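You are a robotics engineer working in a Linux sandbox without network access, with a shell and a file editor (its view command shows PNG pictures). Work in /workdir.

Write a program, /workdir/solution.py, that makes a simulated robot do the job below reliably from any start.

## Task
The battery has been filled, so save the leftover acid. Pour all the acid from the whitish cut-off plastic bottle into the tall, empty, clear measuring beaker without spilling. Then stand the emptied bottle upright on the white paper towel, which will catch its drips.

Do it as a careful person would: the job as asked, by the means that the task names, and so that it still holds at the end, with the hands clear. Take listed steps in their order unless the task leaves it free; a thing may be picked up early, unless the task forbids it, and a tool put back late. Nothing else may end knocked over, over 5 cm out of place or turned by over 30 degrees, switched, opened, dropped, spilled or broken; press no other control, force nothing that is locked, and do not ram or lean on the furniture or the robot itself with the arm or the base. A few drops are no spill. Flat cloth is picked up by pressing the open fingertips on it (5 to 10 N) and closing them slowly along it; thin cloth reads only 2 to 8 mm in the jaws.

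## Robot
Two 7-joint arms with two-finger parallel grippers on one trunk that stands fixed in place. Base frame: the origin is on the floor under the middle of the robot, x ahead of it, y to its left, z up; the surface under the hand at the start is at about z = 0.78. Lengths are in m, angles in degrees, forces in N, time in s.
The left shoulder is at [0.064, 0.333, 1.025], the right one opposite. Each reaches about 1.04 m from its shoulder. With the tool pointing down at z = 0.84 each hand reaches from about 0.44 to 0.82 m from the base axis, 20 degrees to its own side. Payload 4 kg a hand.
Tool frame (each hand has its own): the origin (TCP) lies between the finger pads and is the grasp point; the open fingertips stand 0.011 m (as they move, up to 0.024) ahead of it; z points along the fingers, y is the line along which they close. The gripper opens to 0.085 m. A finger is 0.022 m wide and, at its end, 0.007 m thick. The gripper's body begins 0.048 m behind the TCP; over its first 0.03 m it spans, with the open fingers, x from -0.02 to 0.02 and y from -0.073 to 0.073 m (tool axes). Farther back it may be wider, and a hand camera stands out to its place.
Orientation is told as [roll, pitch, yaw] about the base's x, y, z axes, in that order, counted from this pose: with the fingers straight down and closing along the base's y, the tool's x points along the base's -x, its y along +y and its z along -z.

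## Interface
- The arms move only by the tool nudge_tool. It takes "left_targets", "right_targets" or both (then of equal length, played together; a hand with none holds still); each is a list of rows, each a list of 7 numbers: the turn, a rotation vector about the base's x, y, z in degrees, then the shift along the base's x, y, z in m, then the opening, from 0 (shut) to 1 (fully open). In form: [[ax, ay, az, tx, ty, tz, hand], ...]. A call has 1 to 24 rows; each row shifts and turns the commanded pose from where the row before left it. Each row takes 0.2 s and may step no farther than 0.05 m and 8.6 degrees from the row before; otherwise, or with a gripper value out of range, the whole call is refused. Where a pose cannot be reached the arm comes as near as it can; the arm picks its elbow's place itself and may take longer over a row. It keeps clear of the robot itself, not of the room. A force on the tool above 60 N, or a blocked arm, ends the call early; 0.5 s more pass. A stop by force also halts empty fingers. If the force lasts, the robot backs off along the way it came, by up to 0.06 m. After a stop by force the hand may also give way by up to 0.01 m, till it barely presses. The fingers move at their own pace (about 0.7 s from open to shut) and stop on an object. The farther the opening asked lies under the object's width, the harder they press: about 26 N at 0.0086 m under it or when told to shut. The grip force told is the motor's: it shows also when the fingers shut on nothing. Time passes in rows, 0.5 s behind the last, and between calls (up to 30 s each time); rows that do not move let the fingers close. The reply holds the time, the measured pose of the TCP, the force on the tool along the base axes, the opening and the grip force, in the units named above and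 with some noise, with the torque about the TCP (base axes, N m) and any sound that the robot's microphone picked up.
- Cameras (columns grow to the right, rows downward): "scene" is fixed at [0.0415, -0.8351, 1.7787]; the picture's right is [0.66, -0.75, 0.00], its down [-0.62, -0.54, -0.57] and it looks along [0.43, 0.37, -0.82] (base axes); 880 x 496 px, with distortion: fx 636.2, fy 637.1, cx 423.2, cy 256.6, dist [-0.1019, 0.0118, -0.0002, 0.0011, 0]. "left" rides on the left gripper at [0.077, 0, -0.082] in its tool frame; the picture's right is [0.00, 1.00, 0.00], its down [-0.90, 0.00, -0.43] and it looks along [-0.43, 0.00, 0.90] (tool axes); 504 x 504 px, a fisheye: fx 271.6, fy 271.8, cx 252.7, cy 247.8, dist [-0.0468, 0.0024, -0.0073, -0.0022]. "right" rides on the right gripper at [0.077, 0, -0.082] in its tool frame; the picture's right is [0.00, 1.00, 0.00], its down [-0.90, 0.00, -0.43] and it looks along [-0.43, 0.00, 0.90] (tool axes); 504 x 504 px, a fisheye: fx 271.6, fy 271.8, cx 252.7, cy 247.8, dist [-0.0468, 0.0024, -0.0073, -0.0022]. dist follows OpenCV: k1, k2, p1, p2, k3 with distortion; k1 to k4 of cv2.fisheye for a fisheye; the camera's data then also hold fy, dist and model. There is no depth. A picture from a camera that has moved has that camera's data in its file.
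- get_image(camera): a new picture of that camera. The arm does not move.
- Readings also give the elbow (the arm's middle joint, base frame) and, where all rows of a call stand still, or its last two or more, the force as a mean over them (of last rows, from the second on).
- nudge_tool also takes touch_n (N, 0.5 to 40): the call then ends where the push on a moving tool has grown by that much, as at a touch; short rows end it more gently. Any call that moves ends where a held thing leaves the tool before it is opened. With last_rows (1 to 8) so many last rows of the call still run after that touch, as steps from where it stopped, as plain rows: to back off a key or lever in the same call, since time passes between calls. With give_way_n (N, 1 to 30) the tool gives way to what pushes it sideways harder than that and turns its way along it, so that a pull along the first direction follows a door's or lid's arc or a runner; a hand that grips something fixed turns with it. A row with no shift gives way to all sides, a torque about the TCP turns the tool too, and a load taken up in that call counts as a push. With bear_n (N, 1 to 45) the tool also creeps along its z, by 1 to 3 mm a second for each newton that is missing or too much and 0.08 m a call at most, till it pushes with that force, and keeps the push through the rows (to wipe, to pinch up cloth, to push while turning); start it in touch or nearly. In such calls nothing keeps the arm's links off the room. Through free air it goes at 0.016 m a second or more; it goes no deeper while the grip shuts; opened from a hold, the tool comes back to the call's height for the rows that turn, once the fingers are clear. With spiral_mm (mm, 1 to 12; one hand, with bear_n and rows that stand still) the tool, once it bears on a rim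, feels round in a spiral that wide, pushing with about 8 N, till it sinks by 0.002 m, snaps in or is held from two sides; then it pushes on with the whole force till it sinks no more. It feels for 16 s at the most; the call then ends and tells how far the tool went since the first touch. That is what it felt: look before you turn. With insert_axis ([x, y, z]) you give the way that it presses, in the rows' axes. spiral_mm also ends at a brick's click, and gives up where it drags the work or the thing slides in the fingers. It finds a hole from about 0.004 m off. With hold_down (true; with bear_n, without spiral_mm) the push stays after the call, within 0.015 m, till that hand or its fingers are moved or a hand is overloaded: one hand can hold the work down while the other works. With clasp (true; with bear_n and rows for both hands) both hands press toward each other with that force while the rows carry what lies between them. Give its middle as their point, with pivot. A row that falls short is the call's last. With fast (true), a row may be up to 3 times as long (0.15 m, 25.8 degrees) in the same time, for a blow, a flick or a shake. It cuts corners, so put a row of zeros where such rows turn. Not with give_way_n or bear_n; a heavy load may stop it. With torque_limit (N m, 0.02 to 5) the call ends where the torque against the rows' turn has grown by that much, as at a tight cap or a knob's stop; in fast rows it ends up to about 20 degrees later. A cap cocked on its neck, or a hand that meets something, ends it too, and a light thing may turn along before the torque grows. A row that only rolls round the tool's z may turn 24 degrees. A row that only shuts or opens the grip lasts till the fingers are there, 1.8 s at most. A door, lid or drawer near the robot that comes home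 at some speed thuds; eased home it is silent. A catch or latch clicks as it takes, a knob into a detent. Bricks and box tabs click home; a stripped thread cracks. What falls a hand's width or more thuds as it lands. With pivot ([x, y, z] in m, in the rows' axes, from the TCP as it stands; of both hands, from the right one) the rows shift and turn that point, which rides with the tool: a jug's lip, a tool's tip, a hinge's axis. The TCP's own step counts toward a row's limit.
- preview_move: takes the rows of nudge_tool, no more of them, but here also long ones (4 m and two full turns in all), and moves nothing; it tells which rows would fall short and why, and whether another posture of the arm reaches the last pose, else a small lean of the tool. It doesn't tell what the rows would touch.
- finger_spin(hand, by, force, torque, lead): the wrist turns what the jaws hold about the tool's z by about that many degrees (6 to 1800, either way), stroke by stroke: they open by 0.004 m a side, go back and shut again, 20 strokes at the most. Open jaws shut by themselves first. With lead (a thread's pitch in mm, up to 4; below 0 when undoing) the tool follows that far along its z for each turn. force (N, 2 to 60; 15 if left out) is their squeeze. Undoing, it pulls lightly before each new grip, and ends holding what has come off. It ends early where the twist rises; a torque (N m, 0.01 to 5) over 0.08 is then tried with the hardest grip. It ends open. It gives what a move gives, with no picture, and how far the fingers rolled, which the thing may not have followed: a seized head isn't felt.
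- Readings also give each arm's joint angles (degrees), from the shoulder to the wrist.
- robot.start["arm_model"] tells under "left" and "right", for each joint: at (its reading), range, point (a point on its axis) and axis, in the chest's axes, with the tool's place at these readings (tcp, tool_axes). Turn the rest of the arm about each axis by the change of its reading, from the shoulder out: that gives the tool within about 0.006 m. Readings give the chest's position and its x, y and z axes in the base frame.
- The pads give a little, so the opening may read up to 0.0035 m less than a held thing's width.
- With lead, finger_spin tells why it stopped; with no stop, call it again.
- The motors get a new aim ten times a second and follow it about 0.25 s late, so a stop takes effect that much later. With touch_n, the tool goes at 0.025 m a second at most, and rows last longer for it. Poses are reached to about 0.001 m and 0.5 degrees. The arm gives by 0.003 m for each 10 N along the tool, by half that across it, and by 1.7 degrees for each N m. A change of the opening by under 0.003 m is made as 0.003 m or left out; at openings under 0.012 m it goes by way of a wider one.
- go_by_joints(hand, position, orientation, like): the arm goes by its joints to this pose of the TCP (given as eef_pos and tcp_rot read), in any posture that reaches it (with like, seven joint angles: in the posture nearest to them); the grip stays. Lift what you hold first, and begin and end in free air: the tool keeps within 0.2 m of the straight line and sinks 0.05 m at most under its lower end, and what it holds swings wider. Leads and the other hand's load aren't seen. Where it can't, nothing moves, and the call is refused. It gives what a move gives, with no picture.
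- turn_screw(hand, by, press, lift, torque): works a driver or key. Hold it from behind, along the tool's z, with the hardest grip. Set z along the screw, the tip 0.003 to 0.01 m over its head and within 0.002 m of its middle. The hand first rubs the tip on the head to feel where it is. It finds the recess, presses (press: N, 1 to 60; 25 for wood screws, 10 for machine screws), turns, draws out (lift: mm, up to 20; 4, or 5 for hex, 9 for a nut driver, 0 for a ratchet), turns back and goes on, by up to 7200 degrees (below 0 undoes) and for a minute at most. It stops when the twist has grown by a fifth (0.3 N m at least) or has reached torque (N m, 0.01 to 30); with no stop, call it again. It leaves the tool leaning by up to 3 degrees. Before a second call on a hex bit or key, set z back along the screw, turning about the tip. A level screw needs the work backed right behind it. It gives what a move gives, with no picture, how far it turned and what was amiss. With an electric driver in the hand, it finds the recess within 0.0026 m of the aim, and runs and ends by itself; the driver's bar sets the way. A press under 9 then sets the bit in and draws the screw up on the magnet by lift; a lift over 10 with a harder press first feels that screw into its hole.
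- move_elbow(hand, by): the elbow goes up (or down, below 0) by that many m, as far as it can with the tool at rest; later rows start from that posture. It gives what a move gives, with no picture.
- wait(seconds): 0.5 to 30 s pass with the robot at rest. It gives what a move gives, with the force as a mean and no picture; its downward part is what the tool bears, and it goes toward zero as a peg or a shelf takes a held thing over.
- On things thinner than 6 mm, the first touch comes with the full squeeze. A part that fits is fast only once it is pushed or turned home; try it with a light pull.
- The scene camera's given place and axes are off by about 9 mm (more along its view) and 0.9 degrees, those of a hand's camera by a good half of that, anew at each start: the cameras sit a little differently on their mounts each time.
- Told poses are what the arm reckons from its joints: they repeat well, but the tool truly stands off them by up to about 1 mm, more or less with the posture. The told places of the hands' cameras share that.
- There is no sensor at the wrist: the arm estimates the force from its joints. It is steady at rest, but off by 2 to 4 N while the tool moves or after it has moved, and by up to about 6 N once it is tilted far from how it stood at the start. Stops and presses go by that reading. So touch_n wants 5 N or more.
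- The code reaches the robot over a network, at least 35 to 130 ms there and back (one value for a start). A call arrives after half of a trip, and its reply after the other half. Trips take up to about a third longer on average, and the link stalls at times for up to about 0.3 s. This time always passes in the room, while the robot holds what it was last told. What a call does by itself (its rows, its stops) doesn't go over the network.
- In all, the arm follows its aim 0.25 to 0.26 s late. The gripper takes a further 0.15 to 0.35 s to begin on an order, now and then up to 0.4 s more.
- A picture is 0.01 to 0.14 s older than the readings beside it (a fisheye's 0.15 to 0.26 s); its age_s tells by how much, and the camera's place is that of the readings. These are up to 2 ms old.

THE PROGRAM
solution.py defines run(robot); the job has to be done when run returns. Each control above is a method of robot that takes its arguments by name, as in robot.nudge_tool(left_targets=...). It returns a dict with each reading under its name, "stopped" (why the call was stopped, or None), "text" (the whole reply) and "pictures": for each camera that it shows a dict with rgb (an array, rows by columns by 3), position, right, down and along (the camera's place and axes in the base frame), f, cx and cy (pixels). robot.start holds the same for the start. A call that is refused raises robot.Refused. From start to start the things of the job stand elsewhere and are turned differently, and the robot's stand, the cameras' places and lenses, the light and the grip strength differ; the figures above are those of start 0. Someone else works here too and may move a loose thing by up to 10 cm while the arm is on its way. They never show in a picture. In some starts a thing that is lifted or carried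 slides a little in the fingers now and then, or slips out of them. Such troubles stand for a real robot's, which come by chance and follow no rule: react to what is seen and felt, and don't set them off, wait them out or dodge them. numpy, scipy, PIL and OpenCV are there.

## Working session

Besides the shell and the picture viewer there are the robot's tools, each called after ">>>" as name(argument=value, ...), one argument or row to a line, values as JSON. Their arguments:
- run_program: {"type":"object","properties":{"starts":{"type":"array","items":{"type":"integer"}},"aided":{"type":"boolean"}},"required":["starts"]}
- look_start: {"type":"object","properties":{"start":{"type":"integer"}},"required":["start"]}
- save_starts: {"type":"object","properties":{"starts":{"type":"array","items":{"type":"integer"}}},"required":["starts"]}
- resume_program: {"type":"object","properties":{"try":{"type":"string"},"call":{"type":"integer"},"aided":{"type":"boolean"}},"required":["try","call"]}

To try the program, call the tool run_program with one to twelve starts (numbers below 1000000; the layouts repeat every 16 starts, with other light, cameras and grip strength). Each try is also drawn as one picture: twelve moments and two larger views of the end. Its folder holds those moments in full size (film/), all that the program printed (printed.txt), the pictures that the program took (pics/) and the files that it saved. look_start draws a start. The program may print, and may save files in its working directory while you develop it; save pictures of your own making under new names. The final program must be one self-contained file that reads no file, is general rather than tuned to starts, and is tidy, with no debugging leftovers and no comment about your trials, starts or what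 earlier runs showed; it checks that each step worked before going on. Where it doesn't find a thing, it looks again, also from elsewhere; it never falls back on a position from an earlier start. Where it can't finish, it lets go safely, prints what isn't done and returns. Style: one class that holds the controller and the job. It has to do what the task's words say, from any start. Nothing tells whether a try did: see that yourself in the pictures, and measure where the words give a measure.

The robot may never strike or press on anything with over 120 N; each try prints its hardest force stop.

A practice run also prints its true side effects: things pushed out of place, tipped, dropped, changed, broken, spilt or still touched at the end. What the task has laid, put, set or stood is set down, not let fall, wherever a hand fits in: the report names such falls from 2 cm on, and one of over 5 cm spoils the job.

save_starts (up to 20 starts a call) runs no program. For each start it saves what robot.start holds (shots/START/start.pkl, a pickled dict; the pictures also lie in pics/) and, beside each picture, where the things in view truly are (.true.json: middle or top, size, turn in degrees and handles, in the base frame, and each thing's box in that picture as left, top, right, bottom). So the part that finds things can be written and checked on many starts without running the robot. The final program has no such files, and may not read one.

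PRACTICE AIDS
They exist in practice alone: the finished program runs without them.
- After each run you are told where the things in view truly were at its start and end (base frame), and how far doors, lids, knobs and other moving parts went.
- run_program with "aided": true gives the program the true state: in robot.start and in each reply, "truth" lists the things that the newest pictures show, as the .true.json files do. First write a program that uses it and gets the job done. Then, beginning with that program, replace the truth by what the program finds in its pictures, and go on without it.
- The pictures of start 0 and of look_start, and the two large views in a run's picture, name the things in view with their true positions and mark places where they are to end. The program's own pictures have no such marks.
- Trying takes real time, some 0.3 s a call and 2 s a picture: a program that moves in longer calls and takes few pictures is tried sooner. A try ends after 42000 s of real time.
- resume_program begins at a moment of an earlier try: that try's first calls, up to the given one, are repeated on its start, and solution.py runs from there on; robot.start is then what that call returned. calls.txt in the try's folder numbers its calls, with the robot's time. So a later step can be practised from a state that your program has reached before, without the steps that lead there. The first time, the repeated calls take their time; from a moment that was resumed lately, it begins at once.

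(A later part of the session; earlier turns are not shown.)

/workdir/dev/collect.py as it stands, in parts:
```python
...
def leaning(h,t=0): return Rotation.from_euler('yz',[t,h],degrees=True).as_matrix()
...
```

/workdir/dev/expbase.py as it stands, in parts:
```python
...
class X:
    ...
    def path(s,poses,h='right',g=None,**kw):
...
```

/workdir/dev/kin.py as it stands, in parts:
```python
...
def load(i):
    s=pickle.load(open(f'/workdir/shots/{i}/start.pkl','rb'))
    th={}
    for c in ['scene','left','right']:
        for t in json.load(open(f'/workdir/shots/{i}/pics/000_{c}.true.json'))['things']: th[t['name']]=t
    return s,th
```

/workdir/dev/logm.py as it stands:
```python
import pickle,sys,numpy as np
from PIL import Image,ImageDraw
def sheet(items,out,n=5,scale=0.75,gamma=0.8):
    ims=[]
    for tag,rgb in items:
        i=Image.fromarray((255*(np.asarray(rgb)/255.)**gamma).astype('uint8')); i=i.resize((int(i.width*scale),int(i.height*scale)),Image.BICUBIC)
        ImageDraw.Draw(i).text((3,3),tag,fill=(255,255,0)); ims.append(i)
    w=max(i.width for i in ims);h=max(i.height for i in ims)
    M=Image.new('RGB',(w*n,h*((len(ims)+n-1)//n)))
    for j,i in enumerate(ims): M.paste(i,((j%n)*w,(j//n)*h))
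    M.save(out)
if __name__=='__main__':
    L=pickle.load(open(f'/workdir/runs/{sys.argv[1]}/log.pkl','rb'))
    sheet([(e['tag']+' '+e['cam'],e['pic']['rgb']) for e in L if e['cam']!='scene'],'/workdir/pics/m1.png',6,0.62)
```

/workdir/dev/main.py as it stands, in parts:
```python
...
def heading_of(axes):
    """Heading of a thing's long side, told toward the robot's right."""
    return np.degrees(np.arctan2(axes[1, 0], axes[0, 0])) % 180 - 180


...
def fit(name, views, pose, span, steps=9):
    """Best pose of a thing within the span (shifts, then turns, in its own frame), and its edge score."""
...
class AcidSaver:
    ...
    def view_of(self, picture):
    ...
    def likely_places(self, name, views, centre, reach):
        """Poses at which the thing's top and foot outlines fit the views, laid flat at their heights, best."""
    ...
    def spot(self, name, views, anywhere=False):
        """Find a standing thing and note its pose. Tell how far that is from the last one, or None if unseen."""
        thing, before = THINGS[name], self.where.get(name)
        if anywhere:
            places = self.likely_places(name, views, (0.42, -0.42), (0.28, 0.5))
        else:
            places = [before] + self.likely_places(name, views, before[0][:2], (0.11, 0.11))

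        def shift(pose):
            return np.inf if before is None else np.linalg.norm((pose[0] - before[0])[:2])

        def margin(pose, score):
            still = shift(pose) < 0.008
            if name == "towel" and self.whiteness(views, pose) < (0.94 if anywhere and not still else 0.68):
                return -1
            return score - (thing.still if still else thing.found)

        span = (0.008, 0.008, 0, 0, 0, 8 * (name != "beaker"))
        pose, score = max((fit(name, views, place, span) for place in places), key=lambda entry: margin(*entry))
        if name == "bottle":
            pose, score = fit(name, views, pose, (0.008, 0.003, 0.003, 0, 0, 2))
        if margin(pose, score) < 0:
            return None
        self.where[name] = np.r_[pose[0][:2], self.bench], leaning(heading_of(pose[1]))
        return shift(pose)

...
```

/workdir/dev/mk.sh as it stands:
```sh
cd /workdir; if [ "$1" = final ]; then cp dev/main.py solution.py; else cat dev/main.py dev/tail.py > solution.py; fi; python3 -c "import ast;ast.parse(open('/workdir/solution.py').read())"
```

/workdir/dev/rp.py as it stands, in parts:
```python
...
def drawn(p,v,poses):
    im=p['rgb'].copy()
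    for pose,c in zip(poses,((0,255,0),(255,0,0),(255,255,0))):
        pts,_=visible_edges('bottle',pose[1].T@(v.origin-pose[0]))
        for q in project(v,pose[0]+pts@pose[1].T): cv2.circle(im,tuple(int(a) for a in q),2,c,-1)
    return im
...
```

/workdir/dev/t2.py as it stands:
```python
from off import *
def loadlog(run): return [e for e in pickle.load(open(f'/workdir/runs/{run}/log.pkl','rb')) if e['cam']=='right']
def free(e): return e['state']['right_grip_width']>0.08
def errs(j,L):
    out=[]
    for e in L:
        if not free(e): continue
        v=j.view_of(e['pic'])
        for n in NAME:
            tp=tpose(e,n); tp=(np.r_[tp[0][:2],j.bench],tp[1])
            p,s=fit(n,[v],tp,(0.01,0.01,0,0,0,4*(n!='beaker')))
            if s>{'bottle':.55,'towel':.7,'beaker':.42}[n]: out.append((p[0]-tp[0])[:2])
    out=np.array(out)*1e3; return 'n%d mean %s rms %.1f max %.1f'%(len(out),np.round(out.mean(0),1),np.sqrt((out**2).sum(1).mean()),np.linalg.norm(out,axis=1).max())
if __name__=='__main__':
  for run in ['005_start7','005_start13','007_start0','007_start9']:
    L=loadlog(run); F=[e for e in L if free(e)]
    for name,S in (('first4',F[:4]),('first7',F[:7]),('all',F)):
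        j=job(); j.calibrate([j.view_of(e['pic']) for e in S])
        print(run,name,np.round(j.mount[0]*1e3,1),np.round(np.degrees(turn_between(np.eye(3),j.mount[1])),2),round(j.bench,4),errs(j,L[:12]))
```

```bash
cd /workdir/dev; sh mk.sh final; cat > t26.py <<'EOF'
from rp import *
L=loadlog('030_start66'); it=[]
for e,nx in zip(L,L[1:]):
    if not e['tag'].startswith(('approach','turn_bot')): continue
    j=job(); j.mount=e['mount']; j.bench=e['bench']; j.state=e['state']; j.where=dict(e['where']); v=j.view_of(e['pic']); b=j.where['bottle']
    pl=[b]+j.likely_places('bottle',[v],b[0][:2],(0.11,0.11)); F=[fit('bottle',[v],q,(0.008,0.008,0,0,0,8)) for q in pl]
    p2,s2=fit('bottle',[v],F[0][0],(0.008,0.003,0.003,0,0,2))
    print(e['tag'],['%.0fmm %.2f'%(1e3*np.linalg.norm(q[0]-b[0]),s) for q,s in F],'refit %s %.2f'%(np.round((p2[0]-b[0])*1e3,1),s2))
    it.append((e['tag'],drawn(e['pic'],v,[p2])))
sheet(it[-4:],'/workdir/pics/m1.png',4,0.78,0.9)
# all recorded approach looks: first fit and refit
out=[]
for d in sorted(glob.glob('/workdir/runs/02[3567]_*')):
    if not os.path.exists(d+'/log.pkl'): continue
    L=loadlog(os.path.basename(d))
    for e in L:
        if not e['tag'].startswith('approach') or e['state']['right_eef_pos'][2]>0.9: continue
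        j=job(); j.mount=e['mount']; v=j.view_of(e['pic']); b=e['where']['bottle']
        p,s=fit('bottle',[v],b,(0.008,0.008,0,0,0,8)); p2,s2=fit('bottle',[v],p,(0.008,0.003,0.003,0,0,2))
        out.append((round(float(s2),2),round(float(s),2),round(1e3*float(np.linalg.norm((p[0]-b[0])[:2])),1),round(1e3*float(np.linalg.norm((p2[0]-b[0])[:2])),1),d[-11:],e['tag']))
print(len(out)); [print(o) for o in sorted(out)[:6]]; print('largest shifts'); [print(o) for o in sorted(out,key=lambda o:-max(o[2:4]))[:5]]
EOF
python3 t26.py
```

```text
approach4 ['2mm 0.72', '2mm 0.72', '62mm 0.25', '16mm 0.35', '91mm 0.21', '23mm 0.32', '132mm 0.26'] refit [-0.4  1.2  2.7] 0.79
approach5 ['0mm 0.63', '0mm 0.63', '9mm 0.34', '29mm 0.29', '94mm 0.29', '13mm 0.24', '54mm 0.27'] refit [0.3 0.1 2.9] 0.72
turn_bot8 ['1mm 0.72', '1mm 0.72', '102mm 0.31', '92mm 0.29', '33mm 0.26', '1mm 0.59', '93mm 0.24'] refit [-0.  -0.1  2.5] 0.82
approach9 ['1mm 0.82', '1mm 0.82', '20mm 0.41', '104mm 0.38', '101mm 0.38', '120mm 0.30', '15mm 0.38'] refit [0.7 0.5 2.9] 0.91
approach10 ['3mm 0.62', '3mm 0.62', '116mm 0.30', '87mm 0.39', '101mm 0.38', '100mm 0.32', '3mm 0.62'] refit [1.  0.3 2.8] 0.81
approach11 ['2mm 0.54', '8mm 0.51', '109mm 0.20', '130mm 0.09', '111mm 0.20', '122mm 0.20', '10mm 0.43'] refit [ 0.8 -0.3  2.2] 0.69
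99
(0.6, 0.49, 3.1, 1.9, '027_start32', 'approach15')
(0.6, 0.62, 0.3, 0.5, '026_start39', 'approach44')
(0.62, 0.5, 0.2, 0.4, '027_start46', 'approach38')
(0.62, 0.54, 2.8, 1.8, '023_start32', 'approach14')
(0.62, 0.62, 1.8, 1.7, '026_start39', 'approach43')
(0.63, 0.53, 2.7, 1.4, '023_start32', 'approach6')
largest shifts
(0.75, 0.5, 7.7, 0.4, '023_start40', 'approach6')
(0.79, 0.65, 3.6, 0.8, '025_start53', 'approach5')
(0.73, 0.56, 3.2, 1.0, '027_start32', 'approach6')
(0.8, 0.69, 3.1, 0.6, '025_start45', 'approach5')
(0.6, 0.49, 3.1, 1.9, '027_start32', 'approach15')
```

View /workdir/pics/m1.png

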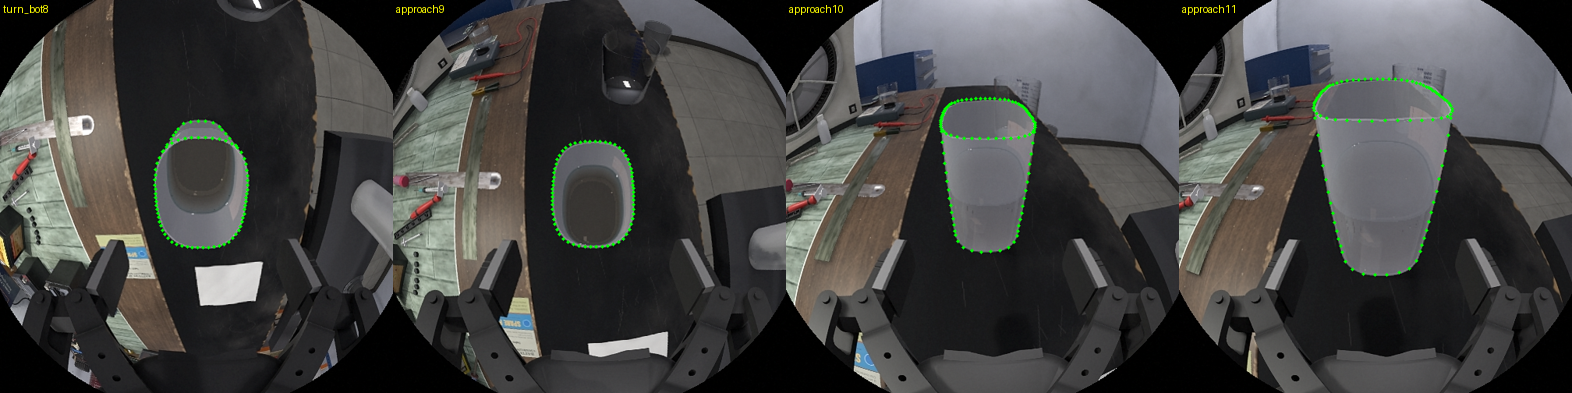

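```bash
cd /workdir/dev; cat > t27.py <<'EOF'
from rp import *
L=loadlog('030_start66'); e=[e for e in L if e['tag']=='approach11'][0]
j=job(); j.mount=e['mount']; j.state=e['state']; v=j.view_of(e['pic']); rng=np.random.default_rng(0)
for dz in (0.001,0,-0.0005,-0.001,-0.0015,-0.002,-0.003):
    res=[]
    for _ in range(8):
        j.bench=e['bench']+dz; b=e['where']['bottle']; j.where=dict(e['where']); j.where['bottle']=np.r_[b[0][:2]+rng.normal(0,0.0007,2),j.bench],leaning(heading_of(b[1])+rng.normal(0,0.7))
        r=j.spot('bottle',[v]); res.append('LOST' if r is None else '%.0f'%(r*1e3))
    print('bench %+.1f mm'%(dz*1e3),res)
EOF
python3 t27.py
```

```text
bench +1.0 mm ['0', '0', '1', '1', '2', '1', '1', '1']
bench +0.0 mm ['1', '2', '2', '1', '1', '1', '1', '2']
bench -0.5 mm ['2', '2', '2', '1', '1', '1', '2', '1']
bench -1.0 mm ['1', '2', '2', '2', '3', '0', '2', '2']
bench -1.5 mm ['2', 'LOST', '2', 'LOST', '3', '2', '1', '2']
bench -2.0 mm ['2', '3', '3', 'LOST', '2', '2', '4', '2']
bench -3.0 mm ['2', 'LOST', 'LOST', 'LOST', '2', 'LOST', 'LOST', 'LOST']
```

```bash
cd /workdir/dev; cp main.py main_old.py; python3 - <<'EOF'
s=open('main.py').read()
old='''        span = (0.008, 0.008, 0, 0, 0, 8 * (name != "beaker"))
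        pose, score = max((fit(name, views, place, span) for place in places), key=lambda entry: margin(*entry))
        if name == "bottle":
            pose, score = fit(name, views, pose, (0.008, 0.003, 0.003, 0, 0, 2))
'''
new='''        def best_fit(guesses, span):
            return max((fit(name, views, guess, span) for guess in guesses), key=lambda entry: margin(*entry))

        pose, score = best_fit(places, (0.008, 0.008, 0, 0, 0, 8 * (name != "beaker")))
        if name == "bottle":  # it is seen from so near that its height has to be fitted too
            pose, score = best_fit([pose, places[0]], (0.008, 0.003, 0.005, 0, 0, 2))
'''
assert old in s; s=s.replace(old,new)
open('main.py','w').write(s)
EOF
cat > t28.py <<'EOF'
from rp import *
import main_old, multiprocessing as mp
cv2.setNumThreads(1)
DZ=(-0.005,-0.003,0,0.003,0.005)
def one(r):
    L=loadlog(r); out=[]
    for e,nx in zip(L,L[1:]):
        if not e['tag'].startswith(('approach','stand_on')) or e['held'] is not None: continue
        if len(out)>=4 and not e['tag'].startswith('stand_on'): continue
        row=[]
        for cls in (main_old.AcidSaver,AcidSaver):
            j=cls(SimpleNamespace(start=rp_s)); j.mount=e['mount']; j.state=e['state']; v=j.view_of(e['pic'])
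            for dz in DZ:
                j.bench=e['bench']+dz; b=e['where']['bottle']; j.where=dict(e['where']); j.where['bottle']=np.r_[b[0][:2],j.bench],b[1]
                row.append(np.nan if j.spot('bottle',[v]) is None else 1e3*np.linalg.norm((j.where['bottle'][0]-nx['where']['bottle'][0])[:2]))
        out.append(row)
    return out
rp_s=pickle.load(open('/workdir/shots/0/start.pkl','rb'))
if __name__=='__main__':
    R=sorted(os.path.basename(d) for d in glob.glob('/workdir/runs/02[357]_*') if os.path.exists(d+'/log.pkl'))[::2]+['030_start66']; A=[]
    with mp.Pool(2) as P:
        for o in P.imap(one,R): A+=o
    A=np.array(A); print(len(A),'looks; old then new, dz',DZ); print('lost',np.isnan(A).sum(0)); print('median',np.round(np.nanmedian(A,0),1)); print('max',np.round(np.nanmax(A,0),1))
EOF
time OMP_NUM_THREADS=1 timeout 570 python3 t28.py
```

```text
77 looks; old then new, dz (-0.005, -0.003, 0, 0.003, 0.005)
lost [6 0 0 0 0 0 0 0 0 0]
median [0.8 0.2 0.  0.1 0.2 0.1 0.1 0.1 0.1 0.1]
max [15.1  5.9  0.2  3.1  5.2  1.7  1.6  1.6  1.4  2.8]
real	7m41.694s
user	13m51.264s
sys	0m42.043s
```

```bash
cd /workdir/dev; cp main.py main_v9.py; sh mk.sh final; cmp main.py ../solution.py && echo same; awk 'length>120' main.py
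cat > chk2.py <<'EOF'
import sys,glob,json,numpy as np
from logm import *
it=[]
for d in sorted(glob.glob(f'/workdir/runs/{sys.argv[1]}_*')):
    F=sorted(glob.glob(d+'/pics/*_right.json')); J=[json.load(open(f)) for f in F]
    k=max(range(len(F)),key=lambda i:(round(J[i]['down'][2],1),i))
    load=lambda f:np.array(Image.open(f[:-4]+'png').convert('RGB'))
    it+=[(d.split('_')[-1]+' last tilt',load(F[k])[20:360,82:422]),(d.split('_')[-1]+' end',load(F[-1])[0:340,110:450])]
sheet(it,'/workdir/pics/m1.png',6,0.76,0.8)
EOF
```

```text
same
```

>>> run_program(
  starts=[78,79,80,81,82,83,84,85,86,87,88,92],
)

```text
start 78: the program ran to its end; ended at 152 s after 80 calls; force stops 0; side effects: none; picture: runs/031_start78/film.png
truly, at the start (base frame, m): cut-off plastic bottle middle [0.298, -0.277, 0.843], turned 149.0 degrees; tall measuring beaker middle [0.379, -0.44, 0.84], turned -121.0 degrees; white paper towel middle [0.38, -0.13, 0.781], its own corners [[0.318, -0.065, 0.783], [0.318, -0.195, 0.784], [0.442, -0.195, 0.78], [0.442, -0.066, 0.782]], 100% lying open; white business card middle [0.568, -0.193, 0.78], turned 0.0 degrees
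truly, at the end (base frame, m): cut-off plastic bottle middle [0.379, -0.129, 0.843], turned 111.0 degrees; tall measuring beaker middle [0.379, -0.44, 0.84], turned -121.0 degrees; white paper towel middle [0.38, -0.13, 0.781], its own corners [[0.318, -0.065, 0.783], [0.318, -0.195, 0.784], [0.442, -0.195, 0.78], [0.442, -0.066, 0.782]], 100% lying open; white business card middle [0.568, -0.193, 0.78], turned 0.0 degrees; blue and yellow business card middle [0.568, -0.249, 0.78], turned 0.0 degrees; blue T-handle wrench middle [0.664, -0.117, 0.786], turned -114.0 degrees; wallet flap middle [0.636, 0.322, 0.795], turned to -0.0 degrees (shut 0.0, open 178.0); black wallet middle [0.636, 0.322, 0.788], turned -115.0 degrees; red flux brush middle [0.651, 0.446, 0.793], turned -37.0 degrees; open motorcycle battery middle [0.711, -0.153, 0.824], turned -91.0 degrees; red flux brush middle [0.66, 0.473, 0.793], turned -36.0 degrees; dark green tea tin middle [0.794, 0.441, 0.868], turned -90.0 degrees; white glue tube cap middle [0.727, 0.267, 0.795], turned -105.0 degrees; yellow glue tube middle [0.733, 0.296, 0.789], turned -105.0 degrees
truly, parts that move: wallet flap turns from 0 (shut) to 178 (open) degrees: -0 at the start, -0 to -0 on the way, -0 at the end; voltmeter clip jaw turns from 0 (shut) to 27 (open) degrees: -0 at the start, -0 to -0 on the way, -0 at the end; wide syringe plunger slides from 0 (shut) to 42 (open) mm: -0 at the start, -0 to -0 on the way, -0 at the end
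Done: the acid is in the beaker and the bottle stands on the towel.

start 79: the program ran to its end; ended at 225 s after 123 calls; force stops 0; side effects: none; picture: runs/031_start79/film.png
truly, at the start (base frame, m): cut-off plastic bottle middle [0.309, -0.305, 0.843], turned 23.0 degrees; tall measuring beaker middle [0.375, -0.589, 0.84], turned -178.0 degrees; white paper towel middle [0.38, -0.13, 0.781], its own corners [[0.318, -0.065, 0.783], [0.318, -0.195, 0.784], [0.442, -0.195, 0.78], [0.442, -0.066, 0.782]], 100% lying open; white business card middle [0.568, -0.193, 0.78], turned 0.0 degrees; tarnished steel ruler middle [0.618, -0.5, 0.781], turned -91.0 degrees; blue T-handle wrench middle [0.664, -0.117, 0.786], turned -114.0 degrees; open motorcycle battery middle [0.711, -0.153, 0.824], turned -91.0 degrees; blue and yellow business card middle [0.568, -0.249, 0.78], turned 0.0 degrees
truly, at the end (base frame, m): cut-off plastic bottle middle [0.379, -0.127, 0.843], turned 110.0 degrees; tall measuring beaker middle [0.375, -0.589, 0.84], turned -178.0 degrees; white paper towel middle [0.38, -0.13, 0.781], its own corners [[0.318, -0.065, 0.783], [0.318, -0.195, 0.784], [0.442, -0.195, 0.78], [0.442, -0.066, 0.782]], 100% lying open; white business card middle [0.568, -0.193, 0.78], turned 0.0 degrees; blue and yellow business card middle [0.568, -0.249, 0.78], turned 0.0 degrees; blue T-handle wrench middle [0.664, -0.117, 0.786], turned -114.0 degrees; wallet flap middle [0.636, 0.322, 0.795], turned to -0.0 degrees (shut 0.0, open 178.0); black wallet middle [0.636, 0.322, 0.788], turned -115.0 degrees; red flux brush middle [0.651, 0.446, 0.793], turned -37.0 degrees; open motorcycle battery middle [0.711, -0.153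, 0.824], turned -91.0 degrees; red flux brush middle [0.66, 0.473, 0.793], turned -36.0 degrees; dark green tea tin middle [0.794, 0.441, 0.868], turned -90.0 degrees; white glue tube cap middle [0.727, 0.267, 0.795], turned -105.0 degrees; yellow glue tube middle [0.733, 0.296, 0.789], turned -105.0 degrees
truly, parts that move: wallet flap turns from 0 (shut) to 178 (open) degrees: -0 at the start, -0 to -0 on the way, -0 at the end; voltmeter clip jaw turns from 0 (shut) to 27 (open) degrees: -0 at the start, -0 to -0 on the way, -0 at the end; wide syringe plunger slides from 0 (shut) to 42 (open) mm: -0 at the start, -0 to -0 on the way, -0 at the end; tweezers arm turns from 0 (shut) to 5 (open) degrees: -0 at the start, -0 to -0 on the way, -0 at the end; thin syringe plunger slides from 0 (shut) to 57 (open) mm: -0 at the start, -0 to -0 on the way, -0 at the end; voltmeter dial turns from 0 (shut) to 55 (open) degrees: 0 at the start, 0 to 0 on the way, 0 at the end
Starting over: the bottle has slid too far in the fingers
Done: the acid is in the beaker and the bottle stands on the towel.

start 80: the program ran to its end; ended at 182 s after 95 calls; force stops 0; side effects: none; picture: runs/031_start80/film.png
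truly, at the start (base frame, m): cut-off plastic bottle middle [0.315, -0.398, 0.843], turned -115.0 degrees; tall measuring beaker middle [0.448, -0.739, 0.84], turned 118.0 degrees; white paper towel middle [0.38, -0.13, 0.781], its own corners [[0.318, -0.065, 0.783], [0.318, -0.195, 0.784], [0.442, -0.195, 0.78], [0.442, -0.066, 0.782]], 100% lying open; white business card middle [0.568, -0.193, 0.78], turned 0.0 degrees; tarnished steel ruler middle [0.618, -0.5, 0.781], turned -91.0 degrees; blue T-handle wrench middle [0.664, -0.117, 0.786], turned -114.0 degrees; open motorcycle battery middle [0.711, -0.153, 0.824], turned -91.0 degrees; blue and yellow business card middle [0.568, -0.249, 0.78], turned 0.0 degrees
truly, at the end (base frame, m): cut-off plastic bottle middle [0.377, -0.128, 0.843], turned -61.0 degrees; tall measuring beaker middle [0.448, -0.739, 0.84], turned 118.0 degrees; white paper towel middle [0.38, -0.13, 0.781], its own corners [[0.318, -0.065, 0.783], [0.318, -0.195, 0.784], [0.442, -0.195, 0.78], [0.442, -0.066, 0.782]], 100% lying open; white business card middle [0.568, -0.193, 0.78], turned 0.0 degrees; blue and yellow business card middle [0.568, -0.249, 0.78], turned 0.0 degrees; wallet flap middle [0.636, 0.322, 0.795], turned to -0.0 degrees (shut 0.0, open 178.0); blue T-handle wrench middle [0.664, -0.117, 0.786], turned -114.0 degrees; black wallet middle [0.636, 0.322, 0.788], turned -115.0 degrees; red flux brush middle [0.651, 0.446, 0.793], turned -37.0 degrees; red flux brush middle [0.66, 0.473, 0.793], turned -36.0 degrees; open motorcycle battery middle [0.711, -0.153, 0.824], turned -91.0 degrees; dark green tea tin middle [0.794, 0.441, 0.868], turned -90.0 degrees; white glue tube cap middle [0.727, 0.267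, 0.795], turned -105.0 degrees; yellow glue tube middle [0.733, 0.296, 0.789], turned -105.0 degrees
truly, parts that move: wallet flap turns from 0 (shut) to 178 (open) degrees: -0 at the start, -0 to -0 on the way, -0 at the end; voltmeter clip jaw turns from 0 (shut) to 27 (open) degrees: -0 at the start, -0 to -0 on the way, -0 at the end; wide syringe plunger slides from 0 (shut) to 42 (open) mm: -0 at the start, -0 to -0 on the way, -0 at the end; tweezers arm turns from 0 (shut) to 5 (open) degrees: -0 at the start, -0 to -0 on the way, -0 at the end; voltmeter dial turns from 0 (shut) to 55 (open) degrees: 0 at the start, 0 to 0 on the way, 0 at the end; fan switch turns from -12 (shut) to 12 (open) degrees: -12 at the start, -12 to -12 on the way, -12 at the end
Starting over: the bottle has left the fingers
Done: the acid is in the beaker and the bottle stands on the towel.

start 81: the program ran to its end; ended at 128 s after 62 calls; force stops 0; side effects: none; picture: runs/031_start81/film.png
truly, at the start (base frame, m): cut-off plastic bottle middle [0.441, -0.401, 0.843], turned -80.0 degrees; tall measuring beaker middle [0.405, -0.596, 0.84], turned -117.0 degrees; white paper towel middle [0.38, -0.08, 0.781], its own corners [[0.318, -0.015, 0.783], [0.318, -0.145, 0.784], [0.442, -0.145, 0.78], [0.442, -0.016, 0.782]], 100% lying open; white business card middle [0.568, -0.143, 0.78], turned 0.0 degrees; blue and yellow business card middle [0.568, -0.199, 0.78], turned 0.0 degrees; open motorcycle battery middle [0.711, -0.103, 0.824], turned -91.0 degrees; blue T-handle wrench middle [0.664, -0.067, 0.786], turned -114.0 degrees
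truly, at the end (base frame, m): cut-off plastic bottle middle [0.379, -0.083, 0.843], turned -60.0 degrees; tall measuring beaker middle [0.405, -0.596, 0.84], turned -117.0 degrees; white paper towel middle [0.38, -0.08, 0.781], its own corners [[0.318, -0.015, 0.783], [0.318, -0.145, 0.784], [0.442, -0.145, 0.78], [0.442, -0.016, 0.782]], 100% lying open; white business card middle [0.568, -0.143, 0.78], turned 0.0 degrees; blue and yellow business card middle [0.568, -0.199, 0.78], turned 0.0 degrees; wallet flap middle [0.636, 0.372, 0.795], turned to -0.0 degrees (shut 0.0, open 178.0); blue T-handle wrench middle [0.664, -0.067, 0.786], turned -114.0 degrees; black wallet middle [0.636, 0.372, 0.788], turned -115.0 degrees; red flux brush middle [0.651, 0.496, 0.793], turned -37.0 degrees; open motorcycle battery middle [0.711, -0.103, 0.824], turned -91.0 degrees; red flux brush middle [0.66, 0.523, 0.793], turned -36.0 degrees; white glue tube cap middle [0.727, 0.317, 0.795], turned -105.0 degrees; yellow glue tube middle [0.733, 0.346, 0.789], turned -105.0 degrees; dark green tea tin middle [0.794, 0.491, 0.868], turned -90.0 degrees
truly, parts that move: wallet flap turns from 0 (shut) to 178 (open) degrees: -0 at the start, -0 to -0 on the way, -0 at the end; voltmeter clip jaw turns from 0 (shut) to 27 (open) degrees: -0 at the start, -0 to -0 on the way, -0 at the end; voltmeter dial turns from 0 (shut) to 55 (open) degrees: 0 at the start, 0 to 0 on the way, 0 at the end; wide syringe plunger slides from 0 (shut) to 42 (open) mm: -0 at the start, -0 to -0 on the way, -0 at the end; tweezers arm turns from 0 (shut) to 5 (open) degrees: -0 at the start, -0 to -0 on the way, -0 at the end
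Done: the acid is in the beaker and the bottle stands on the towel.

start 82: the program ran to its end; ended at 185 s after 95 calls; force stops 0; side effects: none; picture: runs/031_start82/film.png
truly, at the start (base frame, m): cut-off plastic bottle middle [0.416, -0.447, 0.843], turned 25.0 degrees; tall measuring beaker middle [0.336, -0.674, 0.84], turned -48.0 degrees; white paper towel middle [0.38, -0.18, 0.781], its own corners [[0.318, -0.115, 0.783], [0.318, -0.245, 0.784], [0.442, -0.245, 0.78], [0.442, -0.116, 0.782]], 100% lying open; blue T-handle wrench middle [0.664, -0.167, 0.786], turned -114.0 degrees
truly, at the end (base frame, m): cut-off plastic bottle middle [0.378, -0.175, 0.843], turned 109.0 degrees; tall measuring beaker middle [0.336, -0.674, 0.84], turned -48.0 degrees; white paper towel middle [0.38, -0.18, 0.781], its own corners [[0.318, -0.115, 0.783], [0.318, -0.245, 0.784], [0.442, -0.245, 0.78], [0.442, -0.116, 0.782]], 100% lying open; white business card middle [0.568, -0.243, 0.78], turned 0.0 degrees; blue and yellow business card middle [0.568, -0.299, 0.78], turned 0.0 degrees; blue T-handle wrench middle [0.664, -0.167, 0.786], turned -114.0 degrees; red flux brush middle [0.651, 0.396, 0.793], turned -37.0 degrees; wallet flap middle [0.636, 0.272, 0.795], turned to -0.0 degrees (shut 0.0, open 178.0); red flux brush middle [0.66, 0.423, 0.793], turned -36.0 degrees; black wallet middle [0.636, 0.272, 0.788], turned -115.0 degrees; open motorcycle battery middle [0.711, -0.203, 0.824], turned -91.0 degrees; dark green tea tin middle [0.794, 0.391, 0.868], turned -90.0 degrees
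truly, parts that move: wallet flap turns from 0 (shut) to 178 (open) degrees: -0 at the start, -0 to -0 on the way, -0 at the end; voltmeter clip jaw turns from 0 (shut) to 27 (open) degrees: -0 at the start, -0 to -0 on the way, -0 at the end; wide syringe plunger slides from 0 (shut) to 42 (open) mm: -0 at the start, -0 to -0 on the way, -0 at the end; tweezers arm turns from 0 (shut) to 5 (open) degrees: -0 at the start, -0 to -0 on the way, -0 at the end; thin syringe plunger slides from 0 (shut) to 57 (open) mm: -0 at the start, -0 to -0 on the way, -0 at the end; voltmeter dial turns from 0 (shut) to 55 (open) degrees: 0 at the start, 0 to 0 on the way, 0 at the end
Done: the acid is in the beaker and the bottle stands on the towel.

start 83: the program ran to its end; ended at 124 s after 63 calls; force stops 0; side effects: none; picture: runs/031_start83/film.png
truly, at the start (base frame, m): cut-off plastic bottle middle [0.486, -0.399, 0.843], turned 86.0 degrees; tall measuring beaker middle [0.467, -0.655, 0.84], turned -180.0 degrees; white paper towel middle [0.38, -0.13, 0.781], its own corners [[0.318, -0.065, 0.783], [0.318, -0.195, 0.784], [0.442, -0.195, 0.78], [0.442, -0.066, 0.782]], 100% lying open; white business card middle [0.568, -0.193, 0.78], turned 0.0 degrees
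truly, at the end (base frame, m): cut-off plastic bottle middle [0.374, -0.13, 0.843], turned 120.0 degrees; tall measuring beaker middle [0.467, -0.655, 0.84], turned -180.0 degrees; white paper towel middle [0.38, -0.131, 0.781], its own corners [[0.318, -0.066, 0.783], [0.319, -0.195, 0.784], [0.441, -0.196, 0.78], [0.442, -0.066, 0.782]], 100% lying open; white business card middle [0.568, -0.193, 0.78], turned 0.0 degrees; blue and yellow business card middle [0.568, -0.249, 0.78], turned 0.0 degrees; wallet flap middle [0.636, 0.322, 0.795], turned to -0.0 degrees (shut 0.0, open 178.0); blue T-handle wrench middle [0.664, -0.117, 0.786], turned -114.0 degrees; black wallet middle [0.636, 0.322, 0.788], turned -115.0 degrees; red flux brush middle [0.651, 0.446, 0.793], turned -37.0 degrees; red flux brush middle [0.66, 0.473, 0.793], turned -36.0 degrees; open motorcycle battery middle [0.711, -0.153, 0.824], turned -91.0 degrees; dark green tea tin middle [0.794, 0.441, 0.868], turned -90.0 degrees; white glue tube cap middle [0.727, 0.267, 0.795], turned -105.0 degrees; yellow glue tube middle [0.733, 0.296, 0.789], turned -105.0 degrees
truly, parts that move: wallet flap turns from 0 (shut) to 178 (open) degrees: -0 at the start, -0 to -0 on the way, -0 at the end; voltmeter clip jaw turns from 0 (shut) to 27 (open) degrees: -0 at the start, -0 to -0 on the way, -0 at the end; wide syringe plunger slides from 0 (shut) to 42 (open) mm: -0 at the start, -0 to -0 on the way, -0 at the end; tweezers arm turns from 0 (shut) to 5 (open) degrees: -0 at the start, -0 to -0 on the way, -0 at the end; voltmeter dial turns from 0 (shut) to 55 (open) degrees: 0 at the start, 0 to 0 on the way, 0 at the end
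Done: the acid is in the beaker and the bottle stands on the towel.

start 84: the program ran to its end; ended at 145 s after 78 calls; force stops 0; side effects: none; picture: runs/031_start84/film.png
truly, at the start (base frame, m): cut-off plastic bottle middle [0.299, -0.313, 0.843], turned -78.0 degrees; tall measuring beaker middle [0.467, -0.456, 0.84], turned -143.0 degrees; white paper towel middle [0.38, -0.13, 0.781], its own corners [[0.318, -0.065, 0.783], [0.318, -0.195, 0.784], [0.442, -0.195, 0.78], [0.442, -0.066, 0.782]], 100% lying open; white business card middle [0.568, -0.193, 0.78], turned 0.0 degrees
truly, at the end (base frame, m): cut-off plastic bottle middle [0.381, -0.131, 0.843], turned -70.0 degrees; tall measuring beaker middle [0.467, -0.456, 0.84], turned -143.0 degrees; white paper towel middle [0.38, -0.13, 0.781], its own corners [[0.318, -0.065, 0.783], [0.318, -0.195, 0.784], [0.442, -0.195, 0.78], [0.442, -0.066, 0.782]], 100% lying open; white business card middle [0.568, -0.193, 0.78], turned 0.0 degrees; blue and yellow business card middle [0.568, -0.249, 0.78], turned 0.0 degrees; blue T-handle wrench middle [0.664, -0.117, 0.786], turned -114.0 degrees; wallet flap middle [0.636, 0.322, 0.795], turned to -0.0 degrees (shut 0.0, open 178.0); black wallet middle [0.636, 0.322, 0.788], turned -115.0 degrees; red flux brush middle [0.651, 0.446, 0.793], turned -37.0 degrees; open motorcycle battery middle [0.711, -0.153, 0.824], turned -91.0 degrees; red flux brush middle [0.66, 0.473, 0.793], turned -36.0 degrees; dark green tea tin middle [0.794, 0.441, 0.868], turned -90.0 degrees; white glue tube cap middle [0.727, 0.267, 0.795], turned -105.0 degrees; yellow glue tube middle [0.733, 0.296, 0.789], turned -105.0 degrees
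truly, parts that move: wallet flap turns from 0 (shut) to 178 (open) degrees: -0 at the start, -0 to -0 on the way, -0 at the end; voltmeter clip jaw turns from 0 (shut) to 27 (open) degrees: -0 at the start, -0 to -0 on the way, -0 at the end; wide syringe plunger slides from 0 (shut) to 42 (open) mm: -0 at the start, -0 to -0 on the way, -0 at the end; tweezers arm turns from 0 (shut) to 5 (open) degrees: -0 at the start, -0 to -0 on the way, -0 at the end
Done: the acid is in the beaker and the bottle stands on the towel.

start 85: the program ran to its end; ended at 124 s after 62 calls; force stops 0; side effects: none; picture: runs/031_start85/film.png
truly, at the start (base frame, m): cut-off plastic bottle middle [0.362, -0.454, 0.843], turned 74.0 degrees; tall measuring beaker middle [0.33, -0.628, 0.84], turned -21.0 degrees; white paper towel middle [0.38, -0.18, 0.781], its own corners [[0.318, -0.115, 0.783], [0.318, -0.245, 0.784], [0.442, -0.245, 0.78], [0.442, -0.116, 0.782]], 100% lying open; blue T-handle wrench middle [0.664, -0.167, 0.786], turned -114.0 degrees; white business card middle [0.568, -0.242, 0.78], turned 1.0 degrees; open motorcycle battery middle [0.711, -0.202, 0.824], turned -91.0 degrees; tarnished steel ruler middle [0.618, -0.55, 0.781], turned -91.0 degrees
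truly, at the end (base frame, m): cut-off plastic bottle middle [0.38, -0.177, 0.843], turned 109.0 degrees; tall measuring beaker middle [0.33, -0.628, 0.84], turned -21.0 degrees; white paper towel middle [0.38, -0.18, 0.781], its own corners [[0.318, -0.115, 0.783], [0.318, -0.244, 0.784], [0.442, -0.245, 0.78], [0.442, -0.115, 0.782]], 100% lying open; white business card middle [0.568, -0.242, 0.78], turned 1.0 degrees; blue and yellow business card middle [0.568, -0.298, 0.78], turned 1.0 degrees; blue T-handle wrench middle [0.664, -0.167, 0.786], turned -114.0 degrees; red flux brush middle [0.651, 0.396, 0.793], turned -37.0 degrees; wallet flap middle [0.636, 0.272, 0.795], turned to -0.0 degrees (shut 0.0, open 178.0); red flux brush middle [0.66, 0.423, 0.793], turned -36.0 degrees; black wallet middle [0.636, 0.272, 0.788], turned -115.0 degrees; open motorcycle battery middle [0.711, -0.202, 0.824], turned -91.0 degrees; dark green tea tin middle [0.794, 0.391, 0.868], turned -90.0 degrees
truly, parts that move: wallet flap turns from 0 (shut) to 178 (open) degrees: -0 at the start, -0 to -0 on the way, -0 at the end; voltmeter clip jaw turns from 0 (shut) to 27 (open) degrees: -0 at the start, -0 to -0 on the way, -0 at the end; wide syringe plunger slides from 0 (shut) to 42 (open) mm: -0 at the start, -0 to -0 on the way, -0 at the end; tweezers arm turns from 0 (shut) to 5 (open) degrees: -0 at the start, -0 to -0 on the way, -0 at the end
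Done: the acid is in the beaker and the bottle stands on the towel.

start 86: the program ran to its end; ended at 216 s after 108 calls; force stops 0; side effects: none; picture: runs/031_start86/film.png
truly, at the start (base frame, m): cut-off plastic bottle middle [0.35, -0.428, 0.843], turned 102.0 degrees; tall measuring beaker middle [0.395, -0.558, 0.84], turned 59.0 degrees; white paper towel middle [0.38, -0.13, 0.781], its own corners [[0.318, -0.065, 0.783], [0.318, -0.195, 0.784], [0.442, -0.195, 0.78], [0.442, -0.066, 0.782]], 100% lying open; white business card middle [0.568, -0.193, 0.78], turned 0.0 degrees
truly, at the end (base frame, m): cut-off plastic bottle middle [0.379, -0.131, 0.843], turned 120.0 degrees; tall measuring beaker middle [0.395, -0.558, 0.84], turned 59.0 degrees; white paper towel middle [0.38, -0.13, 0.781], its own corners [[0.318, -0.065, 0.783], [0.318, -0.195, 0.784], [0.442, -0.195, 0.78], [0.442, -0.065, 0.782]], 100% lying open; white business card middle [0.568, -0.193, 0.78], turned 0.0 degrees; blue and yellow business card middle [0.568, -0.249, 0.78], turned 0.0 degrees; wallet flap middle [0.636, 0.322, 0.795], turned to -0.0 degrees (shut 0.0, open 178.0); blue T-handle wrench middle [0.664, -0.117, 0.786], turned -114.0 degrees; black wallet middle [0.636, 0.322, 0.788], turned -115.0 degrees; red flux brush middle [0.651, 0.446, 0.793], turned -37.0 degrees; red flux brush middle [0.66, 0.473, 0.793], turned -36.0 degrees; open motorcycle battery middle [0.711, -0.153, 0.824], turned -91.0 degrees; dark green tea tin middle [0.794, 0.441, 0.868], turned -90.0 degrees; white glue tube cap middle [0.727, 0.267, 0.795], turned -105.0 degrees; yellow glue tube middle [0.733, 0.296, 0.789], turned -105.0 degrees
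truly, parts that move: wallet flap turns from 0 (shut) to 178 (open) degrees: -0 at the start, -0 to -0 on the way, -0 at the end; voltmeter clip jaw turns from 0 (shut) to 27 (open) degrees: -0 at the start, -0 to -0 on the way, -0 at the end; wide syringe plunger slides from 0 (shut) to 42 (open) mm: -0 at the start, -0 to -0 on the way, -0 at the end; tweezers arm turns from 0 (shut) to 5 (open) degrees: -0 at the start, -0 to -0 on the way, -0 at the end; thin syringe plunger slides from 0 (shut) to 57 (open) mm: -0 at the start, -0 to -0 on the way, -0 at the end
Starting over: the bottle has slid too far in the fingers
Done: the acid is in the beaker and the bottle stands on the towel.

start 87: the program ran to its end; ended at 182 s after 94 calls; force stops 0; side effects: none; picture: runs/031_start87/film.png
truly, at the start (base frame, m): cut-off plastic bottle middle [0.295, -0.271, 0.843], turned 176.0 degrees; tall measuring beaker middle [0.242, -0.451, 0.84], turned 134.0 degrees; white paper towel middle [0.33, -0.08, 0.781], its own corners [[0.268, -0.015, 0.783], [0.268, -0.145, 0.784], [0.392, -0.145, 0.78], [0.392, -0.016, 0.782]], 100% lying open; white business card middle [0.518, -0.143, 0.78], turned 0.0 degrees; open motorcycle battery middle [0.661, -0.103, 0.824], turned -91.0 degrees; blue T-handle wrench middle [0.614, -0.067, 0.786], turned -114.0 degrees; blue and yellow business card middle [0.518, -0.199, 0.78], turned 0.0 degrees
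truly, at the end (base frame, m): cut-off plastic bottle middle [0.33, -0.078, 0.843], turned 122.0 degrees; tall measuring beaker middle [0.242, -0.451, 0.84], turned 134.0 degrees; white paper towel middle [0.33, -0.08, 0.781], its own corners [[0.267, -0.015, 0.783], [0.268, -0.145, 0.784], [0.392, -0.145, 0.78], [0.392, -0.015, 0.782]], 100% lying open; white business card middle [0.518, -0.143, 0.78], turned 0.0 degrees; blue and yellow business card middle [0.518, -0.199, 0.78], turned 0.0 degrees; wallet flap middle [0.586, 0.372, 0.795], turned to -0.0 degrees (shut 0.0, open 178.0); black wallet middle [0.586, 0.372, 0.788], turned -115.0 degrees; blue T-handle wrench middle [0.614, -0.067, 0.786], turned -114.0 degrees; red flux brush middle [0.601, 0.496, 0.793], turned -37.0 degrees; white glue tube cap middle [0.677, 0.317, 0.795], turned -105.0 degrees; dark green tea tin middle [0.744, 0.491, 0.868], turned -90.0 degrees; yellow glue tube middle [0.683, 0.346, 0.789], turned -105.0 degrees; red flux brush middle [0.61, 0.523, 0.793], turned -36.0 degrees; open motorcycle battery middle [0.661, -0.103, 0.824], turned -91.0 degrees; black-lead clip middle [0.702, 0.326, 0.785], turned 102.0 degrees; black-lead clip jaw middle [0.712, 0.326, 0.785], turned to -0.0 degrees (shut 0.0, open 27.0)
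truly, parts that move: wallet flap turns from 0 (shut) to 178 (open) degrees: -0 at the start, -0 to -0 on the way, -0 at the end; black-lead clip jaw turns from 0 (shut) to 27 (open) degrees: -0 at the start, -0 to -0 on the way, -0 at the end; red-lead clip jaw turns from 0 (shut) to 27 (open) degrees: -0 at the start, -0 to -0 on the way, -0 at the end; voltmeter clip jaw turns from 0 (shut) to 27 (open) degrees: -0 at the start, -0 to -0 on the way, -0 at the end; voltmeter dial turns from 0 (shut) to 55 (open) degrees: 0 at the start, 0 to 0 on the way, 0 at the end; wide syringe plunger slides from 0 (shut) to 42 (open) mm: -0 at the start, -0 to -0 on the way, -0 at the end
Done: the acid is in the beaker and the bottle stands on the towel.

start 88: the program ran to its end; ended at 133 s after 65 calls; force stops 0; side effects: none; picture: runs/031_start88/film.png
truly, at the start (base frame, m): cut-off plastic bottle middle [0.483, -0.317, 0.843], turned 95.0 degrees; tall measuring beaker middle [0.494, -0.518, 0.84], turned -15.0 degrees; white paper towel middle [0.43, -0.08, 0.781], its own corners [[0.368, -0.015, 0.783], [0.368, -0.145, 0.784], [0.492, -0.145, 0.78], [0.492, -0.016, 0.782]], 100% lying open
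truly, at the end (base frame, m): cut-off plastic bottle middle [0.427, -0.084, 0.843], turned 121.0 degrees; tall measuring beaker middle [0.494, -0.518, 0.84], turned -15.0 degrees; white paper towel middle [0.43, -0.081, 0.781], its own corners [[0.368, -0.016, 0.783], [0.368, -0.145, 0.784], [0.492, -0.146, 0.78], [0.492, -0.016, 0.782]], 100% lying open; white business card middle [0.618, -0.143, 0.78], turned 0.0 degrees; blue and yellow business card middle [0.618, -0.199, 0.78], turned 0.0 degrees; blue T-handle wrench middle [0.714, -0.067, 0.786], turned -114.0 degrees; wallet flap middle [0.686, 0.372, 0.795], turned to -0.0 degrees (shut 0.0, open 178.0); black wallet middle [0.686, 0.372, 0.788], turned -115.0 degrees; open motorcycle battery middle [0.761, -0.103, 0.824], turned -91.0 degrees; red flux brush middle [0.701, 0.496, 0.793], turned -37.0 degrees
truly, parts that move: wallet flap turns from 0 (shut) to 178 (open) degrees: -0 at the start, -0 to -0 on the way, -0 at the end; voltmeter clip jaw turns from 0 (shut) to 27 (open) degrees: -0 at the start, -0 to -0 on the way, -0 at the end; wide syringe plunger slides from 0 (shut) to 42 (open) mm: -0 at the start, -0 to -0 on the way, -0 at the end; tweezers arm turns from 0 (shut) to 5 (open) degrees: -0 at the start, -0 to -0 on the way, -0 at the end; voltmeter dial turns from 0 (shut) to 55 (open) degrees: 0 at the start, 0 to 0 on the way, 0 at the end
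Done: the acid is in the beaker and the bottle stands on the towel.

start 92: the program ran to its end; ended at 264 s after 124 calls; force stops 0; side effects: none; picture: runs/031_start92/film.png
truly, at the start (base frame, m): cut-off plastic bottle middle [0.343, -0.316, 0.843], turned 91.0 degrees; tall measuring beaker middle [0.463, -0.433, 0.84], turned 19.0 degrees; white paper towel middle [0.38, -0.08, 0.781], its own corners [[0.318, -0.015, 0.783], [0.318, -0.145, 0.784], [0.442, -0.145, 0.78], [0.442, -0.016, 0.782]], 100% lying open
truly, at the end (base frame, m): cut-off plastic bottle middle [0.379, -0.083, 0.843], turned 130.0 degrees; tall measuring beaker middle [0.463, -0.433, 0.84], turned 19.0 degrees; white paper towel middle [0.38, -0.08, 0.781], its own corners [[0.318, -0.015, 0.783], [0.318, -0.145, 0.784], [0.442, -0.145, 0.78], [0.442, -0.016, 0.782]], 100% lying open; white business card middle [0.568, -0.143, 0.78], turned 0.0 degrees; blue and yellow business card middle [0.568, -0.199, 0.78], turned 0.0 degrees; wallet flap middle [0.636, 0.372, 0.795], turned to -0.0 degrees (shut 0.0, open 178.0); black wallet middle [0.636, 0.372, 0.788], turned -115.0 degrees; blue T-handle wrench middle [0.664, -0.067, 0.786], turned -114.0 degrees; red flux brush middle [0.651, 0.496, 0.793], turned -37.0 degrees; red flux brush middle [0.66, 0.523, 0.793], turned -36.0 degrees; white glue tube cap middle [0.727, 0.317, 0.795], turned -105.0 degrees; open motorcycle battery middle [0.711, -0.103, 0.824], turned -91.0 degrees; yellow glue tube middle [0.733, 0.346, 0.789], turned -105.0 degrees; dark green tea tin middle [0.794, 0.491, 0.868], turned -90.0 degrees
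truly, parts that move: wallet flap turns from 0 (shut) to 178 (open) degrees: -0 at the start, -0 to -0 on the way, -0 at the end; voltmeter clip jaw turns from 0 (shut) to 27 (open) degrees: -0 at the start, -0 to -0 on the way, -0 at the end; voltmeter dial turns from 0 (shut) to 55 (open) degrees: 0 at the start, 0 to 0 on the way, 0 at the end; wide syringe plunger slides from 0 (shut) to 42 (open) mm: -0 at the start, -0 to -0 on the way, -0 at the end; tweezers arm turns from 0 (shut) to 5 (open) degrees: -0 at the start, -0 to -0 on the way, -0 at the end
Starting over: the bottle has slid too far in the fingers
Starting over: the bottle has slid too far in the fingers
Done: the acid is in the beaker and the bottle stands on the towel.
```

```bash
cd /workdir/dev; python3 chk2.py 031
```

```text
(no output)
```

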